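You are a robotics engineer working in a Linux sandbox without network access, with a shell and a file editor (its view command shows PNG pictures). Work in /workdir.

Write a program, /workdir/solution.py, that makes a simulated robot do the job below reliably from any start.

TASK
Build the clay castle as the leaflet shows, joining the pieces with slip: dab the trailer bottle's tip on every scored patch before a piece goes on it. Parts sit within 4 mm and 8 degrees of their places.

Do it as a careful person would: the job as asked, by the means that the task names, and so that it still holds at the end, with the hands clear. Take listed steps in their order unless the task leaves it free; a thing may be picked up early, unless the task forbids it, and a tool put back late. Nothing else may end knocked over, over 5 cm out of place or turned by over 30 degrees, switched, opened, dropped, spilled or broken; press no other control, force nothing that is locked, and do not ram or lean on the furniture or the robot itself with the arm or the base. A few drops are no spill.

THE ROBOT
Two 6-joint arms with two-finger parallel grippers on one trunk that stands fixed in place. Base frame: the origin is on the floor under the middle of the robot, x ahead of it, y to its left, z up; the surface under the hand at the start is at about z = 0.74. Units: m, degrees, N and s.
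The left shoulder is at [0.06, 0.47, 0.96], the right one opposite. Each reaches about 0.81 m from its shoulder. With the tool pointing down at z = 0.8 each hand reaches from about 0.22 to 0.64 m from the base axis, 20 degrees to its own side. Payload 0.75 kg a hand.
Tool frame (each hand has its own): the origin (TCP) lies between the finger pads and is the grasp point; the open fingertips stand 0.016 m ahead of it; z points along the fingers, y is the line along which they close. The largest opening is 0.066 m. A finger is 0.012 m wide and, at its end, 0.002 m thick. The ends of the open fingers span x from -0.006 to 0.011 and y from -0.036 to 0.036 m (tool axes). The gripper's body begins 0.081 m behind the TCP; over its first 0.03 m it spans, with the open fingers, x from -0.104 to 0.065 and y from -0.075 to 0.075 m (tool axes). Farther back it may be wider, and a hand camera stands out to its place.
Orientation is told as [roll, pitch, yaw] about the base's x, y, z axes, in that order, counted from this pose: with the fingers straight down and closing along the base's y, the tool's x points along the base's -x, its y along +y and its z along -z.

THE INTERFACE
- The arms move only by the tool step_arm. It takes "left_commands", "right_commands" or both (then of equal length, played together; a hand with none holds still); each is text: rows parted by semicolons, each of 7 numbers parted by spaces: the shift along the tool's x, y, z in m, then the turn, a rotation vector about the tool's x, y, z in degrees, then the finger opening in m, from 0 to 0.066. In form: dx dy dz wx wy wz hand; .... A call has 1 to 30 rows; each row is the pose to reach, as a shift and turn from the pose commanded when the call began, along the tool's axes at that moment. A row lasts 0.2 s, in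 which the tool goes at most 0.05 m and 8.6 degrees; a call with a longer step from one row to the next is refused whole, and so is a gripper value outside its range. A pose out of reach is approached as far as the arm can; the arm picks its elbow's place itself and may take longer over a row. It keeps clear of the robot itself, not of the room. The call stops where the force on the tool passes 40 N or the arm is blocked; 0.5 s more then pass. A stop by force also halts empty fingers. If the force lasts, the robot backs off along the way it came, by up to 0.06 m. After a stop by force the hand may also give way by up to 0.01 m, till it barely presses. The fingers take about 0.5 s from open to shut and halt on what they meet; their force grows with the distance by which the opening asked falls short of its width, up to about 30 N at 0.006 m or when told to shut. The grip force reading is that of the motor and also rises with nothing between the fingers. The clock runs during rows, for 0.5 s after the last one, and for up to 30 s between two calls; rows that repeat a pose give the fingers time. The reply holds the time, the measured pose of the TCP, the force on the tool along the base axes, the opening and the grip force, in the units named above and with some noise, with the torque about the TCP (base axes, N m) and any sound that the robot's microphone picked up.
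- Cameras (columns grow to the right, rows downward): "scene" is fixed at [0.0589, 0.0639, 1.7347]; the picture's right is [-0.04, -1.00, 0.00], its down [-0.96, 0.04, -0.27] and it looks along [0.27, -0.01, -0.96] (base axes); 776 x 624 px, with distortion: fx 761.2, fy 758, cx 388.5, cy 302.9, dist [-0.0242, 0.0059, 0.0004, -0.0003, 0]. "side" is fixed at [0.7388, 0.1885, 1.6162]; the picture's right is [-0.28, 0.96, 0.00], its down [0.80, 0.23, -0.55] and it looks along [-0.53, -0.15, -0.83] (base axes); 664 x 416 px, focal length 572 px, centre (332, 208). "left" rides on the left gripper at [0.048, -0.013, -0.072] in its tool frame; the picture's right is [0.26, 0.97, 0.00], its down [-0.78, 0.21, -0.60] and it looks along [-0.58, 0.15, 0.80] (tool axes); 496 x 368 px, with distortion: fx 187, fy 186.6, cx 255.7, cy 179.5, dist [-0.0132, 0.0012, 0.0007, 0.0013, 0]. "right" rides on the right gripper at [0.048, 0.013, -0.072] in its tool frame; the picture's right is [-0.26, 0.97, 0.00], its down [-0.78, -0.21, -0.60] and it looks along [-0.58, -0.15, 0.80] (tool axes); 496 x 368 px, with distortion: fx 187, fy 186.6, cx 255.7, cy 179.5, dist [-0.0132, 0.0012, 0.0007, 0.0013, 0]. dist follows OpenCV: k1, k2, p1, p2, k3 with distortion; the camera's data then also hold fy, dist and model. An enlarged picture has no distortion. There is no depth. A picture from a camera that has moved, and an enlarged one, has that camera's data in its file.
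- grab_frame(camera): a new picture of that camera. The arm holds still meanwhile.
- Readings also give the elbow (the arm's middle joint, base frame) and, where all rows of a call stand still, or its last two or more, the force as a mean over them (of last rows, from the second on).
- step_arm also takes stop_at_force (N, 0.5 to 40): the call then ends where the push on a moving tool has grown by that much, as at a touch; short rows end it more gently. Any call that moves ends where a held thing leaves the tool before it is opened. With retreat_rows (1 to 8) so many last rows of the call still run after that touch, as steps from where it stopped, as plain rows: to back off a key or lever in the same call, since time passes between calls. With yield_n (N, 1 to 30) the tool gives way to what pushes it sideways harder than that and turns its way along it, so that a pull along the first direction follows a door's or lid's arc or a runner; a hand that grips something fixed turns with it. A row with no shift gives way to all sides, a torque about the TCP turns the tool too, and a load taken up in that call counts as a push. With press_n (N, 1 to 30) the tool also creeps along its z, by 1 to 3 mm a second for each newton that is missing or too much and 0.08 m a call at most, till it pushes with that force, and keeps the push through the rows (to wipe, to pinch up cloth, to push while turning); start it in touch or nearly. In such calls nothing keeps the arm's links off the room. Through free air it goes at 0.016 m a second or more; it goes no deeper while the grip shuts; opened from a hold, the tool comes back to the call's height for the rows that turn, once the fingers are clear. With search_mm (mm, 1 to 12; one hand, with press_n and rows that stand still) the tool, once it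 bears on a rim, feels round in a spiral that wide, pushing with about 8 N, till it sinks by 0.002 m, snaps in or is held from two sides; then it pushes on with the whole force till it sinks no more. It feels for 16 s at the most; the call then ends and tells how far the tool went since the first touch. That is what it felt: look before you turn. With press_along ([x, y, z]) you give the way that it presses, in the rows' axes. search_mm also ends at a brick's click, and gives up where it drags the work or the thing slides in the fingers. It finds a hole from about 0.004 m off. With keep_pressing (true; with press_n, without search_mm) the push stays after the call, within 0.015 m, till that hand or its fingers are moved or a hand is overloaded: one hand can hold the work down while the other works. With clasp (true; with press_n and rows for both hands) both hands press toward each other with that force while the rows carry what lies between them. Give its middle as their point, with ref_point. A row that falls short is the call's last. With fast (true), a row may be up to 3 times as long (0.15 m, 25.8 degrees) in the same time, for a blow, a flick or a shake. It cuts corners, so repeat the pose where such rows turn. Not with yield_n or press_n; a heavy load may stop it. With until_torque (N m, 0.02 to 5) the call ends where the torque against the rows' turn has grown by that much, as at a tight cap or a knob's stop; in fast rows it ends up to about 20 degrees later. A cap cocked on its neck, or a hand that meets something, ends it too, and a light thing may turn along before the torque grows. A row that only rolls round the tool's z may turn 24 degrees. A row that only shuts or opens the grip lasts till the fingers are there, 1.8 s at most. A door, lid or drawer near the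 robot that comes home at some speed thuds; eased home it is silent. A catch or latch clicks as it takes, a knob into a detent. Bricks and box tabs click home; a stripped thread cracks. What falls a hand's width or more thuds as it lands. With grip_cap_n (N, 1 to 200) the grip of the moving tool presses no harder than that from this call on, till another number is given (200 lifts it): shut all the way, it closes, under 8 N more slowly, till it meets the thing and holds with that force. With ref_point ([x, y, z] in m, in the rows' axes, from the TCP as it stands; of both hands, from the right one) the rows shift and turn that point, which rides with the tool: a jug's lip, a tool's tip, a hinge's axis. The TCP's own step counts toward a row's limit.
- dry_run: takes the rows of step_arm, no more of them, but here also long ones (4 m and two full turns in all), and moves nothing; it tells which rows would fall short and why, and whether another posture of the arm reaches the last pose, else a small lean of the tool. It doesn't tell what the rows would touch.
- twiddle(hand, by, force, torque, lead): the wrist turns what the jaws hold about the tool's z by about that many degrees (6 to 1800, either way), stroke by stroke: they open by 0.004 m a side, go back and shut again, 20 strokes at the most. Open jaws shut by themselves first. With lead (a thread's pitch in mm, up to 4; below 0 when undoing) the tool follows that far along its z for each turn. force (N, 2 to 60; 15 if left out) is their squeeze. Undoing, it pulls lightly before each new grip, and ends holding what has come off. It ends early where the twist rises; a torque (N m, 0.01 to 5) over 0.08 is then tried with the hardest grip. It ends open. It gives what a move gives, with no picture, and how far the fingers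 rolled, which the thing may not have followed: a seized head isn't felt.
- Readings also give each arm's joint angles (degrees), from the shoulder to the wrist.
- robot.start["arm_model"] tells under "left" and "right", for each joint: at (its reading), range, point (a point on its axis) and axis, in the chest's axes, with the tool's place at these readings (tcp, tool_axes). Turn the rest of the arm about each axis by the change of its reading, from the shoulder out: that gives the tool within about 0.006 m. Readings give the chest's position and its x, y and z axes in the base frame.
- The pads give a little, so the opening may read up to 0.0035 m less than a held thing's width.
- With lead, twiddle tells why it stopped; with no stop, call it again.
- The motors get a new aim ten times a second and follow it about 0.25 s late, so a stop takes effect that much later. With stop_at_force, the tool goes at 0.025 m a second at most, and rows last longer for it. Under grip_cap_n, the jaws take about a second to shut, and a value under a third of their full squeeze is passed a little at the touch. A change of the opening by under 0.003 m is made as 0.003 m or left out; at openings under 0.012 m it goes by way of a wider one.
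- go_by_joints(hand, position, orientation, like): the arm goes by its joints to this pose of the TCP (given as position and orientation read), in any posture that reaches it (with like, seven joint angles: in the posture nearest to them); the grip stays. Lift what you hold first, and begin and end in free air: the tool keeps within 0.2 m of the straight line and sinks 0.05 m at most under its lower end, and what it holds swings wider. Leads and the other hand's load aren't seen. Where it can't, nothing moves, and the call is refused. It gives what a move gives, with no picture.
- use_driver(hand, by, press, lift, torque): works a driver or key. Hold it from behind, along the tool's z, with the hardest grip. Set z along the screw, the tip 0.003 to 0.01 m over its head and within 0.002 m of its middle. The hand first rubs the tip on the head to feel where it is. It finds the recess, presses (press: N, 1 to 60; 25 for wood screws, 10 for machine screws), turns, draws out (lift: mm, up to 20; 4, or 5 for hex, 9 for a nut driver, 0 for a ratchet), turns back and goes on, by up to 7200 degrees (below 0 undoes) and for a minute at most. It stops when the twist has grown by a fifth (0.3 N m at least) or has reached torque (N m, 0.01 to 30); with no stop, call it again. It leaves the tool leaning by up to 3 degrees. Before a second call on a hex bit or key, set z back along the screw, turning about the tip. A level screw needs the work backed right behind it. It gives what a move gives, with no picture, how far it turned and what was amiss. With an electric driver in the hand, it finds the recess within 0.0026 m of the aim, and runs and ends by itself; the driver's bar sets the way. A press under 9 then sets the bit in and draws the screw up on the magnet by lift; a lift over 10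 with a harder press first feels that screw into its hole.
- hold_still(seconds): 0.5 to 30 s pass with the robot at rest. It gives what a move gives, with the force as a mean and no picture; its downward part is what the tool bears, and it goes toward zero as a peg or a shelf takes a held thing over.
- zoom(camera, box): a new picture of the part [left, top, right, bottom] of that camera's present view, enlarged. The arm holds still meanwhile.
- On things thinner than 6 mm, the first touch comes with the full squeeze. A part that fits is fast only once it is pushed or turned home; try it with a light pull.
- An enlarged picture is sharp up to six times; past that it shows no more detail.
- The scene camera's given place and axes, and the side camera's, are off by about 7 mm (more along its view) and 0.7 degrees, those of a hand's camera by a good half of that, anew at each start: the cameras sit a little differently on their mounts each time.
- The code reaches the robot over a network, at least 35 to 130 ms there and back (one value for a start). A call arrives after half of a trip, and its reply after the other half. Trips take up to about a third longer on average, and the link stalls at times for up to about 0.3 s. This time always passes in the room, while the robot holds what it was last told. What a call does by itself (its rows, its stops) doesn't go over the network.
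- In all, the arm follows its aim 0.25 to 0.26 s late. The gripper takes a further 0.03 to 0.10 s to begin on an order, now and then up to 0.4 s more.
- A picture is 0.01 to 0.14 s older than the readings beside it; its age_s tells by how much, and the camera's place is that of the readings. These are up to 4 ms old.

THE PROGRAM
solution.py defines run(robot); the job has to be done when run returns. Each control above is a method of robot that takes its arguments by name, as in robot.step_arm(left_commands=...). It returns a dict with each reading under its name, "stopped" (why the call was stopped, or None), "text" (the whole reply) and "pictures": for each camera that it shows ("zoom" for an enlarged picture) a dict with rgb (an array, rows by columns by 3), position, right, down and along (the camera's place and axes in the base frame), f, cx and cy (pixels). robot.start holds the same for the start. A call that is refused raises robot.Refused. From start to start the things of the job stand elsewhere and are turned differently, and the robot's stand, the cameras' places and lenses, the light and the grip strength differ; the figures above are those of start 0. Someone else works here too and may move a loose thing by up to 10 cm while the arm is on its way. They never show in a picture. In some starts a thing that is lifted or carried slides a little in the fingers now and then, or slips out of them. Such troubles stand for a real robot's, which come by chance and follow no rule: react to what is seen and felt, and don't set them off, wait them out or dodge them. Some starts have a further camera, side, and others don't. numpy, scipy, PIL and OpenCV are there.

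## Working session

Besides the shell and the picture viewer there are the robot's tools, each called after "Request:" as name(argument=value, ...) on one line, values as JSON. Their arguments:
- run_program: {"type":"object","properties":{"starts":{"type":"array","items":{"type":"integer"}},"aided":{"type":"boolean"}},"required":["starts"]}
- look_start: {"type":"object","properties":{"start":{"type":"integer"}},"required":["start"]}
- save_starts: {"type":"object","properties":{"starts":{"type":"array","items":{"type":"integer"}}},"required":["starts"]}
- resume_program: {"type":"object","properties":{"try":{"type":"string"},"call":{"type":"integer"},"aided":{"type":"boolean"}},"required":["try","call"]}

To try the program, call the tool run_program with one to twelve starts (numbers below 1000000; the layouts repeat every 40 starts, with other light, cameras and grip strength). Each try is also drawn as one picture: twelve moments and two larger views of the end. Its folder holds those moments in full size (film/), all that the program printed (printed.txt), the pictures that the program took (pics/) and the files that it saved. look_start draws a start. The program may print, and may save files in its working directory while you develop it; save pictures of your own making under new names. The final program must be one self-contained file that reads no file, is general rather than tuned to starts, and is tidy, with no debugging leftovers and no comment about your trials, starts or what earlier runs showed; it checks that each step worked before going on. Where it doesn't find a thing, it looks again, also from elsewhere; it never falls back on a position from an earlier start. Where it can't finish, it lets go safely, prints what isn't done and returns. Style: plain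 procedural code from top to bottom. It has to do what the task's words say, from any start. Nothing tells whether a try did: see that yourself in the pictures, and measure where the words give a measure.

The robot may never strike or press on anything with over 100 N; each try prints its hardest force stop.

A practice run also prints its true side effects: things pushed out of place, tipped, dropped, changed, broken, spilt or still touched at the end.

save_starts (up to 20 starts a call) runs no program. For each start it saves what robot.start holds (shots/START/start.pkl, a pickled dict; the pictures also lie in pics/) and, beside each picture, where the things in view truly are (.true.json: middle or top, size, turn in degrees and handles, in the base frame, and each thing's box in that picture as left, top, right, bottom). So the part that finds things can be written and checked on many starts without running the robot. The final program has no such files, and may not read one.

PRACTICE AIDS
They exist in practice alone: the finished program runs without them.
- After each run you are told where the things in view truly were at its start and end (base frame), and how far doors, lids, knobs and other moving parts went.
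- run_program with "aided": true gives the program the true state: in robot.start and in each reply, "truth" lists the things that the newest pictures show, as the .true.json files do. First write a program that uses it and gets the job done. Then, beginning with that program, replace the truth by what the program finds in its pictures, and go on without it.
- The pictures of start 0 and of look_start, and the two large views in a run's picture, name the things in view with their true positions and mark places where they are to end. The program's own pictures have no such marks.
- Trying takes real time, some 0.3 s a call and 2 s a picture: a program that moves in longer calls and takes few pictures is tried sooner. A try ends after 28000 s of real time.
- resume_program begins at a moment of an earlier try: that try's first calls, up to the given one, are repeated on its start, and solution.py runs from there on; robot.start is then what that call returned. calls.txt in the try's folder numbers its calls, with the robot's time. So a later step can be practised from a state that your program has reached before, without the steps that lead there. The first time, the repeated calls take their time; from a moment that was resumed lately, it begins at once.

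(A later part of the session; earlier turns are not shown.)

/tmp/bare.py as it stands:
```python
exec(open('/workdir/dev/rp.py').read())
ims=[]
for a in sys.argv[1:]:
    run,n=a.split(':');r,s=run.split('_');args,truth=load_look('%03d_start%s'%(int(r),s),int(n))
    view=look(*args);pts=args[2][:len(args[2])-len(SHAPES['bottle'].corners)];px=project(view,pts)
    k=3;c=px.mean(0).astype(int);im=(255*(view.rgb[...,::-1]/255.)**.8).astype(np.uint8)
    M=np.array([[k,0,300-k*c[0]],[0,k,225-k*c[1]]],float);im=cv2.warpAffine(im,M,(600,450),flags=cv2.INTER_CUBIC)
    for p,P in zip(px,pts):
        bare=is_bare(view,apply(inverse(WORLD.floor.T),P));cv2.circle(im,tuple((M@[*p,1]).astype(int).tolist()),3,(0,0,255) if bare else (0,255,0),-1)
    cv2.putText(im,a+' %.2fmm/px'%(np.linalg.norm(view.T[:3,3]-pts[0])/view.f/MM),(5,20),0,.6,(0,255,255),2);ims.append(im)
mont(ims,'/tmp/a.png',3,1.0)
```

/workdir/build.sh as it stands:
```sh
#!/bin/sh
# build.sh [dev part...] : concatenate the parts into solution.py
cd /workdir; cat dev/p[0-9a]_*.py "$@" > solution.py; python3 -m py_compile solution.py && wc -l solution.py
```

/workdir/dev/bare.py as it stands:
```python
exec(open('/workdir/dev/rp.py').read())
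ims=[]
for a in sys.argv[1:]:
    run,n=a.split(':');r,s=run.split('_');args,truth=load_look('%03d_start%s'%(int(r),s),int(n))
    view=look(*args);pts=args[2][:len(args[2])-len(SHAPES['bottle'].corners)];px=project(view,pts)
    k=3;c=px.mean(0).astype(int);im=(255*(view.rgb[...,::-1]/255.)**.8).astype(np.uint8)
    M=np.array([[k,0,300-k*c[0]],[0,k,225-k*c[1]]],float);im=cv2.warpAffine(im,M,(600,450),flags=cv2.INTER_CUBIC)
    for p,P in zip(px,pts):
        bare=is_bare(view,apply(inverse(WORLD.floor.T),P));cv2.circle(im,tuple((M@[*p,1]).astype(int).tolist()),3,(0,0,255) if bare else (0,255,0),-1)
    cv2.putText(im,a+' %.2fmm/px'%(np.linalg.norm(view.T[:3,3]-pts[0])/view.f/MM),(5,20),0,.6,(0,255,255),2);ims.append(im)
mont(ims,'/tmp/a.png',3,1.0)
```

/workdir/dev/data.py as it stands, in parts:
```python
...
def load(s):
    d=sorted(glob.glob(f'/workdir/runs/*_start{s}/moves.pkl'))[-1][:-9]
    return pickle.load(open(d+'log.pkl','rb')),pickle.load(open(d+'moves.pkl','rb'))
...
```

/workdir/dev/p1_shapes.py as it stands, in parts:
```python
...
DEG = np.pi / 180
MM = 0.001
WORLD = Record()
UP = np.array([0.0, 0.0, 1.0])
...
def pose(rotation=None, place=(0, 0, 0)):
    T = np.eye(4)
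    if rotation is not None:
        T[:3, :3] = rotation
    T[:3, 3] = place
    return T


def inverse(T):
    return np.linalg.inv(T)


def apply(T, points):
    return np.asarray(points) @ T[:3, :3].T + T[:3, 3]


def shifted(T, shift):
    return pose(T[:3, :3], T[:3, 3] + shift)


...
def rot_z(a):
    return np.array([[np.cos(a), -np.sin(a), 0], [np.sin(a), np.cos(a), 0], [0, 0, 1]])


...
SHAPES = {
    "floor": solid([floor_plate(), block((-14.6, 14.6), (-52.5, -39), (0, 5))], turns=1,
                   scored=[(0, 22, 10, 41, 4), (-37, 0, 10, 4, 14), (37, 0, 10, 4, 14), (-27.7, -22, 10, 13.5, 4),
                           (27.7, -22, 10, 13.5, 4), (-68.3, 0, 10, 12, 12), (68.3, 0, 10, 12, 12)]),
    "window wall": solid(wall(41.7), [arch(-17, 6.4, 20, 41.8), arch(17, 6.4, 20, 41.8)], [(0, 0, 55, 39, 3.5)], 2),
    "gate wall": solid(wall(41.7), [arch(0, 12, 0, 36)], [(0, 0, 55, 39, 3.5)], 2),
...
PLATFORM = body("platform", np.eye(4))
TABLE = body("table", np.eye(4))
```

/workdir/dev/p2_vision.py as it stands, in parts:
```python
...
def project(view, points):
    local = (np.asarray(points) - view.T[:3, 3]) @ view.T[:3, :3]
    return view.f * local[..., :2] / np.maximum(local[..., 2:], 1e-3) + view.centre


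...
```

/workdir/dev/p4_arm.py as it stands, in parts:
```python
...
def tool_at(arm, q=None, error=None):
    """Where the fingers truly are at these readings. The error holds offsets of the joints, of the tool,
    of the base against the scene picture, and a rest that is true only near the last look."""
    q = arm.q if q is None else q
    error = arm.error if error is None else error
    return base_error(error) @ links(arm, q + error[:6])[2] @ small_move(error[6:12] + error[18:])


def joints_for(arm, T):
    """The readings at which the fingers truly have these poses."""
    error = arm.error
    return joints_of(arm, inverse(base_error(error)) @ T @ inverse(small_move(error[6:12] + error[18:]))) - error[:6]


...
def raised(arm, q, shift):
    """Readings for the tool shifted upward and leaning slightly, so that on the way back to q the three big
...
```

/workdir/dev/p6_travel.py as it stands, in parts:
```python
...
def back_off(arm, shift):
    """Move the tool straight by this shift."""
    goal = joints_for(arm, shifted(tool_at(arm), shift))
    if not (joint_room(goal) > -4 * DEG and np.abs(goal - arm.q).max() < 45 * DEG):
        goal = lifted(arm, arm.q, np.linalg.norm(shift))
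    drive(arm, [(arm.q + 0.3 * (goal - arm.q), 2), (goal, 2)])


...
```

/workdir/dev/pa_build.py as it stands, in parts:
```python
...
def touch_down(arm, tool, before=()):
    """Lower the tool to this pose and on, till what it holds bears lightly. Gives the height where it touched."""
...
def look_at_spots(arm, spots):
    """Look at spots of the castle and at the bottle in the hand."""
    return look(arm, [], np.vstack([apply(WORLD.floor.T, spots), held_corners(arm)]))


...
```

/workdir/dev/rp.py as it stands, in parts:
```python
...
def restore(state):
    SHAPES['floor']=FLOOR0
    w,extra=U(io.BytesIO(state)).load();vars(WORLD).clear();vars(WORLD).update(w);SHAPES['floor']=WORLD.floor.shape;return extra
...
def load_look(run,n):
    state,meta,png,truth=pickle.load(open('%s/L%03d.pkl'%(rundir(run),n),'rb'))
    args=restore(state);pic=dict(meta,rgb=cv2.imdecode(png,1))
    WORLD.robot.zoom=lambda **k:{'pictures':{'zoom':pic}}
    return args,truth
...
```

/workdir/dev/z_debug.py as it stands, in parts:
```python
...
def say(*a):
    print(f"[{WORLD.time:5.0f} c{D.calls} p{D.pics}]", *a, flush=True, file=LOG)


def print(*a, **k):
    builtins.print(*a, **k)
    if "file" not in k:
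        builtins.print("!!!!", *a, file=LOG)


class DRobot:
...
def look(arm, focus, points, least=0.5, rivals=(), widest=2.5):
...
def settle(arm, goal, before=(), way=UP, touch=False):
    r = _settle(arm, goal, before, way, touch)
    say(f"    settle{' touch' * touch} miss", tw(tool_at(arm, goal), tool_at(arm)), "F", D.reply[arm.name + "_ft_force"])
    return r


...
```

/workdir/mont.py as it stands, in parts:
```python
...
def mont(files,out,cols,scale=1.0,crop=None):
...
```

```bash
cd /workdir; cat dev/p1_shapes.py | sed -n 95,246p
```

```text
    A = np.zeros((6, 6))
    A[:3, :3] = axes * (np.asarray(shift_mm) * MM)
    A[3:, 3:] = axes * (np.asarray(turn_deg) * DEG)
    return A


def tilt_of(T):
    return np.arccos(np.clip(T[2, 2], -1, 1))


# ---------------------------------------------------------------- solids (sizes in mm, origin under the middle)

def convex(points_mm):
    """A convex part: its corners, face planes, edges with the two faces that meet there, and dots along these."""
    V = np.asarray(points_mm, float) * MM
    hull = ConvexHull(V)
    equations = hull.equations
    ends, faces = [], []
    for i, (triangle, neighbours) in enumerate(zip(hull.simplices, hull.neighbors)):
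        for k, j in enumerate(neighbours):
            if j > i and equations[i, :3] @ equations[j, :3] < 0.9999:
                ends.append(V[np.delete(triangle, k)])
                faces.append(equations[[i, j]])
    faces = np.array(faces)
    planes = equations[np.unique(np.round(equations, 4) + 0.0, axis=0, return_index=True)[1]]
    middle = (V.min(0) + V.max(0)) / 2
    dots = [np.linspace(a, b, int(min(np.linalg.norm(b - a) / (7 * MM), 20)) + 2)[1:-1] for a, b in ends]
    return Record(corners=V, planes=planes, ends=np.array(ends), faces=faces, middle=middle, dots=np.vstack([V] + dots),
                  sharp=(faces[:, 0, :3] * faces[:, 1, :3]).sum(1) < 0.8,
                  radius=np.linalg.norm(V - middle, axis=1).max())


def block(xs, ys, zs):
    return convex(list(itertools.product(xs, ys, zs)))


def lathed(profile, sides=24):
    angles = np.arange(sides) * 2 * np.pi / sides
    return convex([(r * np.cos(a), r * np.sin(a), z) for r, z in profile for a in angles])


def arch(x, half, foot, top):
    """The outline (x, z) of a round-topped opening."""
    bow = [(x + half * np.cos(a), top - half + half * np.sin(a)) for a in np.linspace(0, np.pi, 7)]
    return np.array([(x + half, foot)] + bow + [(x - half, foot)])


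def solid(parts, openings=(), scored=(), turns=0):
    """openings pierce a wall; scored lists patches as (x, y, z, half x, half y); turns is the
    number of like positions in a full turn, 0 for a round thing."""
    ends, faces, sharp = [p.ends for p in parts], [p.faces for p in parts], [p.sharp for p in parts]
    for outline, side in itertools.product(openings, (-1, 1)):
        line = np.c_[outline[:, 0], np.full(len(outline), 4.8 * side), outline[:, 1]] * MM
        ends.append(np.stack([line, np.roll(line, 1, 0)], 1))
        faces.append(np.tile([0, side, 0, -4.8 * MM], (len(line), 2, 1)))
        sharp.append(np.ones(len(line), bool))
    corners = np.vstack([p.corners for p in parts])
    pierced = np.arange(sum(len(e) for e in ends)) >= sum(len(p.ends) for p in parts)
    middle = (corners.min(0) + corners.max(0)) / 2
    return Record(parts=parts, ends=np.vstack(ends), faces=np.vstack(faces), sharp=np.concatenate(sharp),
                  corners=corners, pierced=pierced, middle=middle,
                  middles=np.array([p.middle for p in parts]), radii=np.array([p.radius for p in parts]),
                  radius=np.linalg.norm(corners - middle, axis=1).max(),
                  height=corners[:, 2].max(), openings=openings, turns=turns,
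                  scored=np.array(scored, float).reshape(-1, 5) * MM)


def floor_plate():
    outline = [(sx * (79 + 15.6 * np.cos(a)), sy * (24.1 + 15.6 * np.sin(a)))
               for sx in (-1, 1) for sy in (-1, 1) for a in np.linspace(0, np.pi / 2, 5)]
    return convex([(x, y, z) for x, y in outline for z in (0, 9.2)])


def wall(half_length):
    return [block((-half_length, half_length), (-4.8, 4.8), (0, 54.8))]


def bottle(z):
    return [lathed([(16, z + 60), (19.2, z + 64.8), (19.2, z + 133.4), (16.1, z + 137.7)]),
            lathed([(10, z + 54), (10, z + 60)], 16), lathed([(1.5, z), (4.8, z + 54)], 12)]


def finger(side):
    def level(z, xs, ys):
        return [(x, side * y, z) for x in xs for y in ys]

    waist = level(-28, (-17.4, 16.6), (4, 20.9))
    return [convex(level(16, (-2.4, 7.7), (0, 1.45)) + waist),
            convex(waist + level(-55, (-32, 28), (5, 26)) + level(-81, (-32, 28), (5, 26)))]


SHAPES = {
    "floor": solid([floor_plate(), block((-14.6, 14.6), (-52.5, -39), (0, 5))], turns=1,
                   scored=[(0, 22, 10, 41, 4), (-37, 0, 10, 4, 14), (37, 0, 10, 4, 14), (-27.7, -22, 10, 13.5, 4),
                           (27.7, -22, 10, 13.5, 4), (-68.3, 0, 10, 12, 12), (68.3, 0, 10, 12, 12)]),
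    "window wall": solid(wall(41.7), [arch(-17, 6.4, 20, 41.8), arch(17, 6.4, 20, 41.8)], [(0, 0, 55, 39, 3.5)], 2),
    "gate wall": solid(wall(41.7), [arch(0, 12, 0, 36)], [(0, 0, 55, 39, 3.5)], 2),
    "short wall": solid(wall(15.7), [arch(0, 3.9, 19.5, 41.4)], turns=2),
    "roof": solid([block((-43.7, 43.7), (-28.8, 28.8), (0, 9.2))]
                  + [block((31 * sx, 43.4 * sx), (15.8 * sy, 28.4 * sy), (9.2, 18.3))
                     for sx in (-1, 1) for sy in (-1, 1)], scored=[(0, 0, 10, 12, 12)], turns=2),
    "turret": solid([block((-14.7, 14.7), (-14.7, 14.7), (0, 27.8))], scored=[(0, 0, 28, 12, 12)], turns=4),
    "spire": solid([convex([(r * sx, r * sy, z) for r, z in ((18, 0), (18, 10), (0.6, 34))
                            for sx in (-1, 1) for sy in (-1, 1)])], turns=4),
    "tower": solid([lathed([(17.9, 0), (17.9, 69.5)])], scored=[(0, 0, 70, 11, 11)]),
    "cone": solid([lathed([(22.1, 0), (22.1, 9.4), (1.2, 40.6)])]),
    "bottle": solid(bottle(0)),
    "bottle but its tip": solid(bottle(0)[:2] + [lathed([(2.2, 11), (4.8, 54)], 12)]),
    "stand": solid([lathed([(32.2, 0), (24.6, 76.2)])]),
    "bottle in stand": solid([lathed([(32.2, 0), (24.6, 76.2)])] + bottle(12)[:1]),
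    "leaflet": solid([convex([(x, y + d, z) for x in (-210, 210) for y, z in ((0, 0), (134, 265)) for d in (0, 4)])]),
    "platform": solid([block((-300, 180), (-800, 800), (600, 840))]),
    "table": solid([block((0, 1000), (-900, 900), (600, 739))]),
    "finger 1": solid(finger(1)),
    "finger -1": solid(finger(-1)),
    "palm": solid([block((-42, 42), (-80, 80), (-118, -76)), block((35, 73), (-33, 33), (-110, -64)),
                   block((-121, -30), (-29, 29), (-145, -88)), block((-40, 40), (-45, 45), (-250, -110))]),
    "board": solid([block((-330, 330), (-117.4, 117.4), (0, 8))], turns=2),
}


def body(kind, T):
    return Record(kind=kind, shape=SHAPES[kind], T=T, flat=True, known=False, lost=False, missed=False, sure=True,
                  variants=[])


def middle_of(thing):
    return apply(thing.T, thing.shape.middle)


def inner_points(shape, count):
    """Points strewn through a solid, short of its outline."""
    shares = RNG.dirichlet(np.full(len(shape.corners), 1.5 / len(shape.corners)), count)
    return shape.middle + 0.7 * (shares @ shape.corners - shape.middle)


def among(thing, things):
    return any(thing is other for other in things)


def without(things, *left_out):
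    return [t for t in things if not among(t, left_out)]


def likes_of(shape):
    """The turns about its own axis that leave a thing looking the same."""
    count = shape.turns or 24
    return np.array([pose(rot_z(2 * np.pi * k / count)) for k in range(count)])


PLATFORM = body("platform", np.eye(4))
TABLE = body("table", np.eye(4))
```

```bash
cd /workdir; export OMP_NUM_THREADS=1; cat dev/rp.py | head -50; python3 dev/bare.py 33_66:24 33_66:29 33_66:32 33_66:34 33_66:39 33_66:46 2>&1 | tail
```

```text
exec(open('/workdir/dev/dbg.py').read())
import io
class Rob:
    class Refused(Exception): pass
class U(pickle.Unpickler):
    def persistent_load(s,p):
        return {'robot':lambda:Rob(),'shape':lambda:SHAPES[p[1]],'fixed':lambda:{'platform':PLATFORM,'table':TABLE}[p[1]],'rgb':lambda:None}[p[0]]()
FLOOR0=SHAPES['floor']
def restore(state):
    SHAPES['floor']=FLOOR0
    w,extra=U(io.BytesIO(state)).load();vars(WORLD).clear();vars(WORLD).update(w);SHAPES['floor']=WORLD.floor.shape;return extra
def rundir(run): return glob.glob('/workdir/runs/%s*'%run)[0] if not os.path.isdir('/workdir/runs/'+run) else '/workdir/runs/'+run
def load_look(run,n):
    state,meta,png,truth=pickle.load(open('%s/L%03d.pkl'%(rundir(run),n),'rb'))
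    args=restore(state);pic=dict(meta,rgb=cv2.imdecode(png,1))
    WORLD.robot.zoom=lambda **k:{'pictures':{'zoom':pic}}
    return args,truth
def load_plan(run,n):
    state,cam,jpg=pickle.load(open('%s/P%03d.pkl'%(rundir(run),n),'rb'))
    args=restore(state);return make_view(cv2.imdecode(jpg,1),*cam),args[0]
def tw(A,B):
    t=twist_between(A,B);return '%s%s'%((t[:3]/MM).round(1),(t[3:]/DEG).round(1))
def cached_plan(s):
    jpg,cam,B,L,lay=pickle.load(open('/workdir/plans/%d.pkl'%s,'rb'))
    return make_view(cv2.imdecode(jpg,1),*cam),body('board',B),body('leaflet',L),lay
```

View /tmp/a.png

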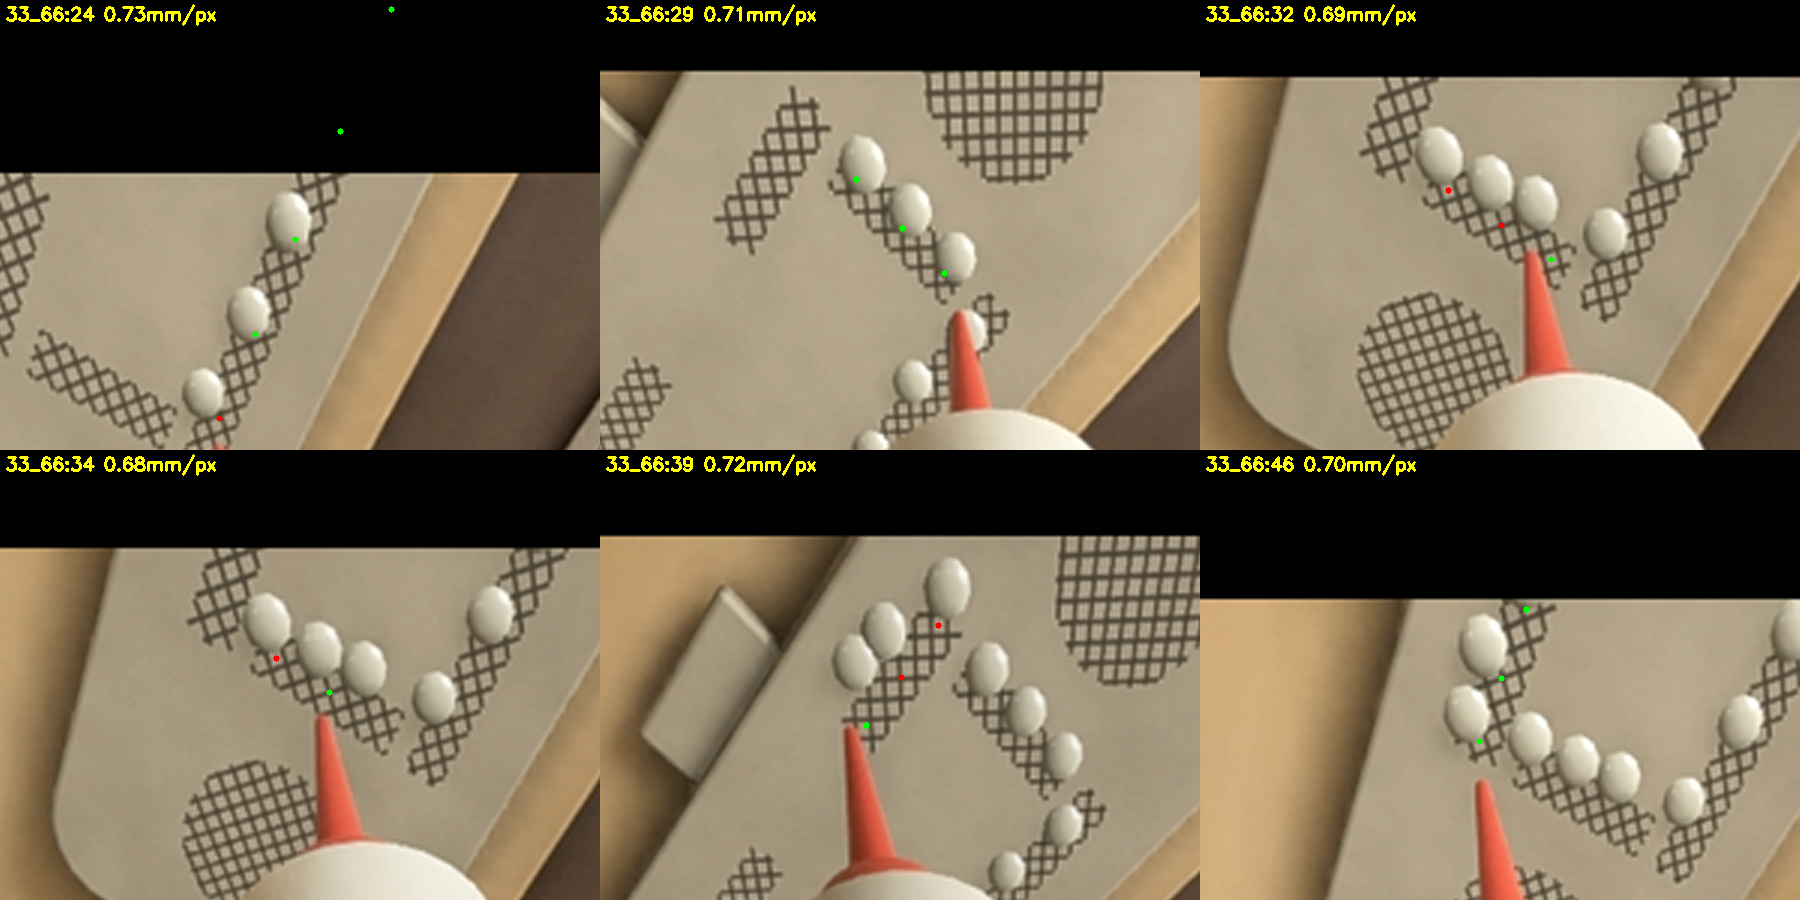

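```bash
cd /workdir; ls dev; sed -n 78,90p runs/033_start66/calls.txt | cut -c1-160; grep -l "persistent_load" dev/*.py
```

```text
bare.py
cams.pkl
data.py
dbg.py
dettest.py
e1.py
e10.py
e2.py
e3.py
e4.py
e5.py
e6.py
e7.py
e8.py
e9.py
ed.py
full0.pkl
k0.py
lk.py
mock.py
moved.py
ov.py
p1_shapes.py
p2_vision.py
p3_survey.py
p4_arm.py
p5_identify.py
p6_travel.py
p7_look.py
p8_locate.py
p9_route.py
pa_build.py
plans.py
raw.py
refine.py
rp.py
score.py
x1.py
x2.py
z_debug.py
78 165.8 s step_arm
79 167.3 s step_arm
80 168.7 s step_arm
81 172.7 s step_arm
82 172.8 s zoom
83 175.1 s step_arm
84 175.2 s zoom
85 177.5 s step_arm
86 180.3 s step_arm
87 183.1 s step_arm
88 185.7 s step_arm
89 188.3 s step_arm
90 189.7 s step_arm
dev/rp.py
```

```bash
cd /workdir; cat > dev/z_resume.py <<'EOF'


def restore_from(robot, path):
    class U(pickle.Unpickler):
        def persistent_load(s, p):
            return {'robot': lambda: robot, 'shape': lambda: SHAPES[p[1]], 'rgb': lambda: None,
                    'fixed': lambda: {'platform': PLATFORM, 'table': TABLE}[p[1]]}[p[0]]()

        def find_class(s, module, name):
            return Record if name in ("Record", "SimpleNamespace") else super().find_class(module, name)
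    raw = open(path, "rb").read()
    if "/W" not in path:
        raw = pickle.loads(raw)[0]
    w, extra = U(io.BytesIO(raw)).load()
    vars(WORLD).clear()
    vars(WORLD).update(w)
    SHAPES["floor"] = WORLD.floor.shape
    return extra
EOF
cat > dev/x3.py <<'EOF'


def run(robot):
    robot = DRobot(robot)
    restore_from(robot, "/workdir/runs/033_start66/L023.pkl")
    arm, floor = WORLD.arms[1], WORLD.floor
    spots = WORLD.rounds[0][0].patches[0].spots
    R = (tool_at(arm) @ arm.grip)[:3, :3]
    def tool_for(spot, height):
        return pose(R, apply(floor.T, spot) + height * UP) @ inverse(arm.grip)
    def show(tag, spot):
        look_at_spots(arm, spot[None])
        say(tag, "tip-spot (floor axes)", (apply(inverse(floor.T), (tool_at(arm) @ arm.grip)[:3, 3]) - spot) / MM)
    show("start", spots[0])
    for h in (6, 4, 2, 0.5, -1, -2.5):
        settle(arm, joints_for(arm, tool_for(spots[0], h * MM)), touch=True)
        show(f"h{h}", spots[0])
    back_off(arm, 10 * MM * UP)
    show("up", spots[0])
    before = ()
    for spot in spots[1:3]:
        touch_down(arm, tool_for(spot, 0), before)
        show("touch", spot)
        before = [(joints_for(arm, shifted(tool_at(arm), 9 * MM * UP)), 2)]
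    back_off(arm, 10 * MM * UP)
    show("up", spots[2])
EOF
grep -n "^class Record\|^Record\|import" dev/p1_shapes.py; ./build.sh dev/z_debug.py dev/z_resume.py dev/x3.py
```

```text
6:import itertools
7:from types import SimpleNamespace as Record
9:import cv2
10:import numpy as np
11:from scipy.linalg import eigvalsh
12:from scipy.spatial import ConvexHull
13:from scipy.spatial.transform import Rotation
2606 solution.py
```

Request:
resume_program(try="033_start66", call=83, aided=true)

```text
start 66: the program ran to its end; ended at 199 s after 21 calls; force stops 0; side effects: slip trailer is still touched; picture: runs/034_start66/film.png
truly, at the start (base frame, m): castle floor middle [0.468, -0.12, 0.753], turned -90.0 degrees; gate wall middle [0.423, 0.07, 0.776], turned -90.0 degrees; window wall middle [0.495, 0.055, 0.776], turned -90.0 degrees; short wall middle [0.411, 0.145, 0.776], turned -52.0 degrees; round tower middle [0.357, 0.106, 0.783], turned -17.0 degrees; cone roof middle [0.32, -0.244, 0.769], turned 139.0 degrees; short wall middle [0.459, 0.036, 0.776], turned -44.0 degrees; round tower middle [0.379, 0.267, 0.757], turned -177.0 degrees; cone roof middle [0.338, -0.386, 0.769], turned -15.0 degrees; battlement roof middle [0.411, -0.287, 0.758], turned -2.0 degrees; square turret middle [0.307, -0.026, 0.762], turned -122.0 degrees; pyramid spire middle [0.31, -0.122, 0.765], turned -102.0 degrees; slip trailer bottle middle [0.445, -0.405, 0.829], turned -90.0 degrees; clay pieces board middle [0.415, -0.12, 0.744], turned -90.0 degrees; trailer stand middle [0.445, -0.405, 0.786], turned -90.0 degrees; wire scoring tool middle [0.573, 0.159, 0.746], turned -86.0 degrees
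truly, at the end (base frame, m): castle floor middle [0.469, -0.12, 0.753], turned -90.0 degrees; gate wall middle [0.423, 0.07, 0.776], turned -90.0 degrees; window wall middle [0.376, -0.03, 0.776], turned -90.0 degrees; short wall middle [0.387, 0.048, 0.776], turned -105.0 degrees; round tower middle [0.357, 0.106, 0.783], turned -17.0 degrees; cone roof middle [0.32, -0.244, 0.769], turned 139.0 degrees; short wall middle [0.335, 0.041, 0.776], turned -120.0 degrees; round tower middle [0.379, 0.267, 0.757], turned -177.0 degrees; cone roof middle [0.338, -0.386, 0.769], turned -15.0 degrees; battlement roof middle [0.411, -0.287, 0.758], turned -2.0 degrees; square turret middle [0.307, -0.026, 0.762], turned -122.0 degrees; pyramid spire middle [0.31, -0.122, 0.765], turned -102.0 degrees; slip trailer bottle middle [0.496, -0.131, 0.835], turned -17.0 degrees; clay pieces board middle [0.415, -0.12, 0.744], turned -90.0 degrees; castle leaflet middle [0.672, -0.14, 0.873], turned -90.0 degrees; trailer stand middle [0.445, -0.405, 0.786], turned -90.0 degrees
```

```bash
cd /workdir; cut -c1-170 runs/034_start66/log.txt; cat > /tmp/v.py <<'EOF'
exec(open('/workdir/dev/rp.py').read())
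ims=[]
for n in sys.argv[2:]:
    args,truth=load_look(sys.argv[1],int(n))
    view=look(*args);arm=args[0];P=args[2][0];p=project(view,P);tip=(tool_at(arm)@arm.grip)[:3,3]
    k=4;c=p.astype(int);im=view.rgb[...,::-1]
    M=np.array([[k,0,200-k*c[0]],[0,k,200-k*c[1]]],float);im=cv2.warpAffine(im,M,(400,400),flags=cv2.INTER_CUBIC)
    for q,col in((p,(0,255,0)),(project(view,tip),(255,0,0))):cv2.circle(im,tuple((M@[*q,1]).astype(int).tolist()),3,col,-1)
    cv2.putText(im,n,(5,20),0,.6,(0,255,255),2);ims.append(im)
mont(ims,'/tmp/a.png',4,1.0)
EOF
python3 /tmp/v.py 034 1 2 3 4 5 6 7 8 9 10 11
```

```text
[  175 c1 p1] L1 r q0.89/1.09 0.2s tool[-0.1 -0.1 -0.3][ 0. 0. -0.] held(291)[ 0. -0. 0.][-0.1 0. -0.1] true-mine [-0.2  4.6 -0.2]
[  175 c1 p1] start tip-spot (floor axes) [-1.5 -2.8  6.8]
[  178 c2 p1]     settle touch miss [-0.2 -1.2 -0.6][-0.2 0. -0.4] F [-0.3, -0.9, 0.8]
[  178 c3 p2] L2 r q0.89/1.10 0.1s tool[ 0.1 -0.  0.1][ 0. -0. -0.] held(288)[ 0.1 -0. -0. ][0. 0. 0.1] true-mine [0.  4.4 0.2]
[  178 c3 p2] h6 tip-spot (floor axes) [1.7 0.  5.5]
[  180 c4 p2]     settle touch miss [-0.9 -2.5 -1.7][-0.5 0.3 -0.3] F [-2.7, -2.9, 1.4]
[  180 c5 p3] L3 r q0.88/1.11 0.1s tool[-0.1 0.2 -0.2][ 0. 0. -0.] held(289)[-0.1 0.  0.1][-0. -0. -0.1] true-mine [0.1 4.5 0.7]
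[  180 c5 p3] h4 tip-spot (floor axes) [ 3.4 -1.6  2. ]
[  182 c6 p3]     settle touch miss [-0. -1.  0.1][-0.1 0.2 -0.4] F [0.5, -0.2, 0.1]
[  182 c7 p4] L4 r q0.87/1.11 0.1s tool[-0.1 -0.1 -0.2][-0. 0. 0.] held(292)[ 0.1 -0. -0. ][0. 0. 0.] true-mine [ 0.2  5.2 -0.3]
[  182 c7 p4] h2 tip-spot (floor axes) [ 1.3 -0.4  2. ]
[  185 c8 p4]     settle touch miss [ 0.4 -2.4 -1.2][-0.3 0.3 -0.6] F [-0.6, -1.6, 0.2]
[  185 c9 p5] L5 r q0.88/1.08 0.1s tool[0.1 0.1 0.1][-0. -0. 0.] held(289)[-0. -0. 0.][ 0. -0. -0.1] true-mine [-0.5  4.4  0.4]
[  185 c9 p5] h0.5 tip-spot (floor axes) [ 2.9  0.1 -0.7]
[  187 c10 p5]     settle touch miss [-1.3 -1.9 0.4][-0.4 0.2 -0.4] F [-4.3, -4.3, 1.7]
[  187 c11 p6] L6 r q0.89/1.10 0.1s tool[0. 0.1 0. ][ 0. -0. -0.] held(292)[ 0. 0. -0.][0. 0. 0.1] true-mine [0.2 4.9 0.4]
[  187 c11 p6] h-1 tip-spot (floor axes) [ 2.4 -1.5 -0.7]
[  190 c12 p6]     settle touch miss [ 0.5 -0.9 1.7][-0.2 0. -0.3] F [3.6, 3.5, 6.1]
[  190 c13 p7] L7 r q0.91/1.11 0.1s tool[-0. -0.1 0.1][-0. -0. 0.] held(292)[ 0.4 -0.1 -0.2][0.1 0.2 0.1] true-mine [-0.4  5.2  0.5]
[  190 c13 p7] h-2.5 tip-spot (floor axes) [ 1.4  0.1 -0.7]
[  191 c15 p8] L8 r q0.89/1.11 0.1s tool[-0.1 0.1 -0. ][-0. -0. -0.] held(284)[ 0.1 -0. -0. ][-0.1 0.1 -0.3] true-mine [-0.9  4.6 -0. ]
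[  191 c15 p8] up tip-spot (floor axes) [ 3.7 -1.7  7.8]
[  194 c16 p8]     settle touch miss [ 0.1 -0.5 1.8][ 0.1 -0.2 -0.2] F [0.1, 1.1, 4.5]
[  194 c16 p8]   touch_down -> -0.7 0.0s
[  194 c17 p9] L9 r q0.90/1.09 0.1s tool[-0.1 0.  0.1][-0. 0. 0.] held(290)[-0. -0. -0.][ 0. -0. 0.] true-mine [-1.2  4.7  0.3]
[  194 c17 p9] touch tip-spot (floor axes) [ 0.2  0.4 -0.6]
[  197 c18 p9]     settle touch miss [ 0.2 -1.  2.1][ 0. -0. -0.4] F [1.5, 0.3, 4.1]
[  197 c18 p9]   touch_down -> -0.4 0.0s
[  197 c19 p10] L10 r q0.90/1.12 0.1s tool[ 0.1 -0. -0.1][-0.1 0.  0. ] held(290)[ 0. -0. -0.][0. 0. 0.] true-mine [-1.4  4.7  0.3]
[  197 c19 p10] touch tip-spot (floor axes) [ 1.1  0.4 -0.6]
[  199 c21 p11] L11 r q0.89/1.11 0.1s tool[0.2 0.1 0. ][-0. 0. -0.] held(287)[ 0. -0. -0.1][0. 0. 0.] true-mine [-0.9  4.4  0.4]
[  199 c21 p11] up tip-spot (floor axes) [ 2.4 -1.3  7.4]
```

View /tmp/a.png

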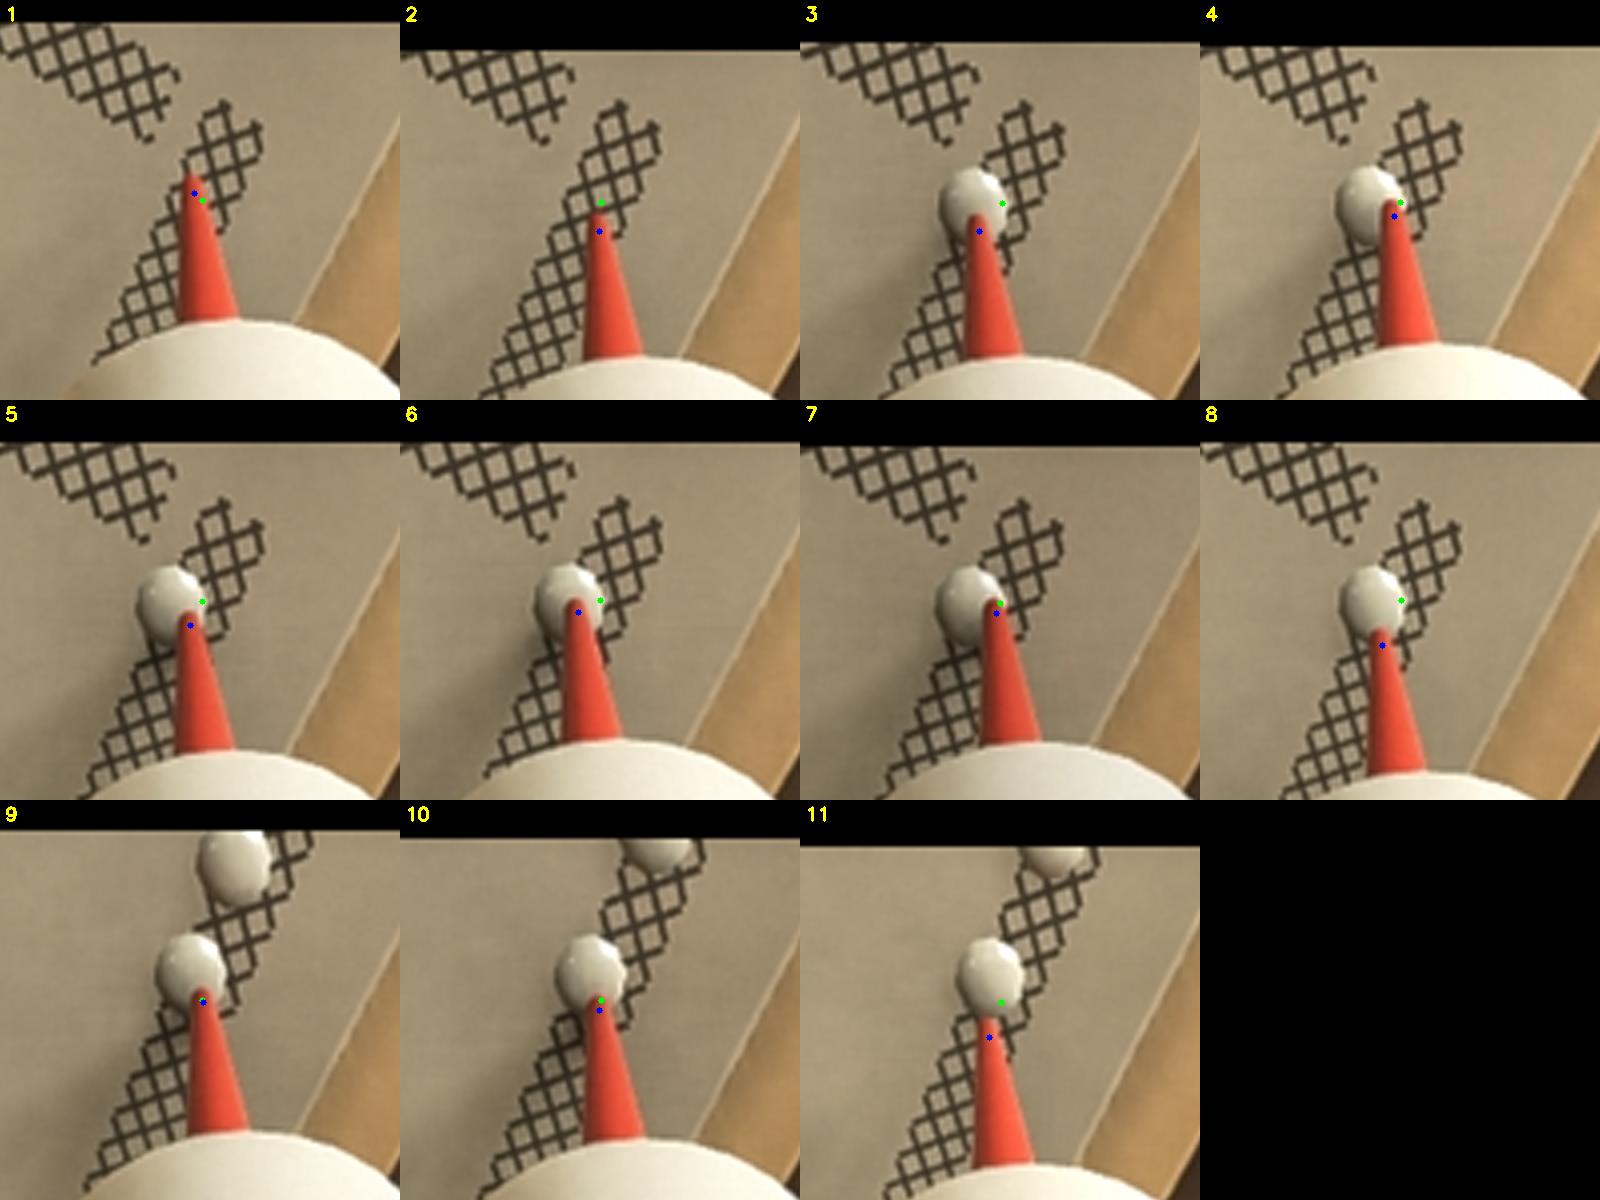

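```bash
cd /workdir; export OMP_NUM_THREADS=1; cat > /tmp/t1.py <<'EOF'
exec(open('/workdir/dev/rp.py').read())
for n in (7,9,10):
    args,truth=load_look('034',n);arm=args[0]
    q=arm.q;r=raised(arm,q,12*MM*UP)
    print(((tool_at(arm,r)@arm.grip)[:3,3]-(tool_at(arm,q)@arm.grip)[:3,3])/MM,(r-q)/DEG)
EOF
python3 /tmp/t1.py
cat > dev/seats.py <<'EOF'
exec(open('/workdir/dev/rp.py').read())
import score as SC
np.set_printoptions(precision=1,suppress=True,linewidth=220)
NM={'window wall':'window wall','gate wall':'gate wall','short wall':'short wall','roof':'battlement roof','turret':'square turret','spire':'pyramid spire','tower':'round tower','cone':'cone roof'}
allE=[]
for d in sorted(sum([glob.glob('/workdir/runs/%03d_*'%int(r)) for r in sys.argv[1:]],[])):
    if not os.path.exists(d+'/end.pkl'): continue
    truth=pickle.load(open(d+'/end.pkl','rb'))
    if os.path.exists(d+'/Wend.pkl'): restore(open(d+'/Wend.pkl','rb').read())
    else: load_look(d.split('/')[-1],int(sorted(glob.glob(d+'/L*.pkl'))[-1][-7:-4]))
    f=[t for t in truth if t['name']=='castle floor'][0];R=rot_z(f['yaw']*DEG);s=d.split('/')[-1][-8:]+' '
    for st in itertools.chain(*WORLD.rounds):
        if st.seat is None: continue
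        mid=SHAPES[st.kind].middle;mine=apply(st.seat,mid)/MM
        c=[(np.array(t['centre'])-f['centre'])@R*1000+[0,-6.5,0] for t in truth if t['name']==NM[st.kind]]
        if not c: continue
        p=min(c,key=lambda p:np.linalg.norm((p-mine)[:2]))
        e=(p-mine)[:2];o=(mine-apply(st.place,mid)/MM)[:2];allE.append((st.kind,e,o))
        s+='%s %4.1f %4.1f |'%(st.kind[:3],*e)
    print(s)
for k in NM:
    E=np.array([e for kk,e,o in allE if kk==k]);O=np.array([o for kk,e,o in allE if kk==k])
    print(k,'true-seen mean',E.mean(0),'sd',E.std(0),' seen-place mean',O.mean(0),'sd',O.std(0))
EOF
cd dev; python3 seats.py 33
```

```text
[-1.592  1.69  12.216] [-0.4   -0.829 -0.95   1.301  1.408 -1.137]
[-1.608  1.598 12.216] [-0.4   -0.852 -0.95   1.33   1.467 -1.221]
[-1.596  1.551 12.212] [-0.4   -0.872 -0.95   1.343  1.512 -1.27 ]
_start44 win  0.1  0.1 |sho  1.2  0.7 |sho  1.2  0.1 |gat  0.9 -0.3 |roo  1.8 -0.1 |tur  2.0  1.1 |spi  3.2  1.1 |tow  1.6  1.0 |tow  2.9  0.5 |con  1.8  0.8 |
_start48 win  0.2  0.4 |sho -0.6 -0.1 |sho -0.2 -0.3 |gat  0.6 -0.2 |roo  0.0  0.5 |tur  0.4 -0.3 |spi  1.0 -0.1 |tow  1.2  1.4 |tow  0.2 -0.8 |con  0.7  1.1 |
_start49 win -1.8  1.1 |sho -1.7 -0.3 |sho -1.3  0.5 |gat -2.0 -0.1 |roo -2.5  0.2 |tur -1.6  0.5 |spi -1.2 -0.3 |tow -1.0  0.4 |tow -1.6  0.2 |con -2.2 -0.9 |
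_start51 win  0.4 -0.2 |sho  0.1 -1.0 |sho -0.7 -0.4 |gat  0.1  0.0 |roo  1.0 -0.4 |tur  0.8 -0.3 |spi  0.3 -0.1 |tow  0.8 -0.7 |tow  0.1 -0.0 |con  0.6 -0.5 |
_start52 win -0.2  0.1 |sho -0.3  0.3 |sho  0.0 -0.5 |gat  0.3  0.3 |roo  0.2 -0.1 |tur  0.1  0.1 |spi  0.6  0.7 |tow  0.6  0.4 |tow  0.1 -0.3 |con -0.4  0.4 |
_start56 win  1.1 -0.3 |sho  0.5 -0.4 |sho  0.1 -0.5 |gat  1.3 -1.0 |roo  2.1 -0.7 |tur  1.9 -1.1 |spi  2.4 -1.3 |tow  2.0 -0.8 |tow  2.0  0.3 |con  1.8 -1.2 |
_start57 win -0.1  2.0 |sho -0.6  0.7 |sho -0.4  0.1 |gat -0.5 -0.1 |roo  0.2 -0.3 |tur -0.7  0.7 |spi -0.3  0.7 |tow  0.8  0.1 |tow -0.7  0.0 |con -0.4  0.8 |
_start62 win -0.7 -0.2 |sho -0.8 -0.2 |sho -0.1 -1.0 |gat  0.2  0.2 |roo -0.0  0.3 |tur  0.4 -0.2 |spi  0.2  0.1 |tow  0.2 -0.6 |tow  0.6  0.2 |con -0.2 -0.2 |
_start64 win -1.1  0.7 |sho -0.3 -0.1 |sho -0.4  0.4 |gat -0.9  0.1 |roo  0.0  0.3 |tur -0.2 -0.0 |spi  0.0  1.2 |tow  1.8 -0.2 |tow -0.2 -0.0 |con -0.6  0.5 |
_start66 win -0.6  1.0 |sho -0.2  0.7 |sho -0.1  0.7 |gat  0.6 -0.0 |roo  0.2  1.1 |tur  1.6  1.3 |spi  1.9  1.1 |tow -0.1  0.8 |tow -0.4  0.1 |con  1.7  0.6 |
window wall true-seen mean [-0.3  0.5] sd [0.8 0.7]  seen-place mean [-0.1  0.2] sd [0.7 0.6]
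gate wall true-seen mean [ 0.1 -0.1] sd [0.9 0.3]  seen-place mean [-0.3  0.2] sd [0.8 0.2]
short wall true-seen mean [-0.2 -0. ] sd [0.7 0.5]  seen-place mean [-0.2  0.1] sd [0.5 0.8]
roof true-seen mean [0.3 0.1] sd [1.2 0.5]  seen-place mean [ 0.4 -0.2] sd [0.9 0.8]
turret true-seen mean [0.5 0.2] sd [1.1 0.7]  seen-place mean [-0.3  0.3] sd [1.  0.8]
spire true-seen mean [0.8 0.3] sd [1.3 0.7]  seen-place mean [0.1 0.1] sd [0.6 0.8]
tower true-seen mean [0.5 0.1] sd [1.1 0.6]  seen-place mean [-0.  -0.1] sd [0.9 0.6]
cone true-seen mean [0.3 0.2] sd [1.2 0.8]  seen-place mean [0.  0.4] sd [0.9 0.7]
```

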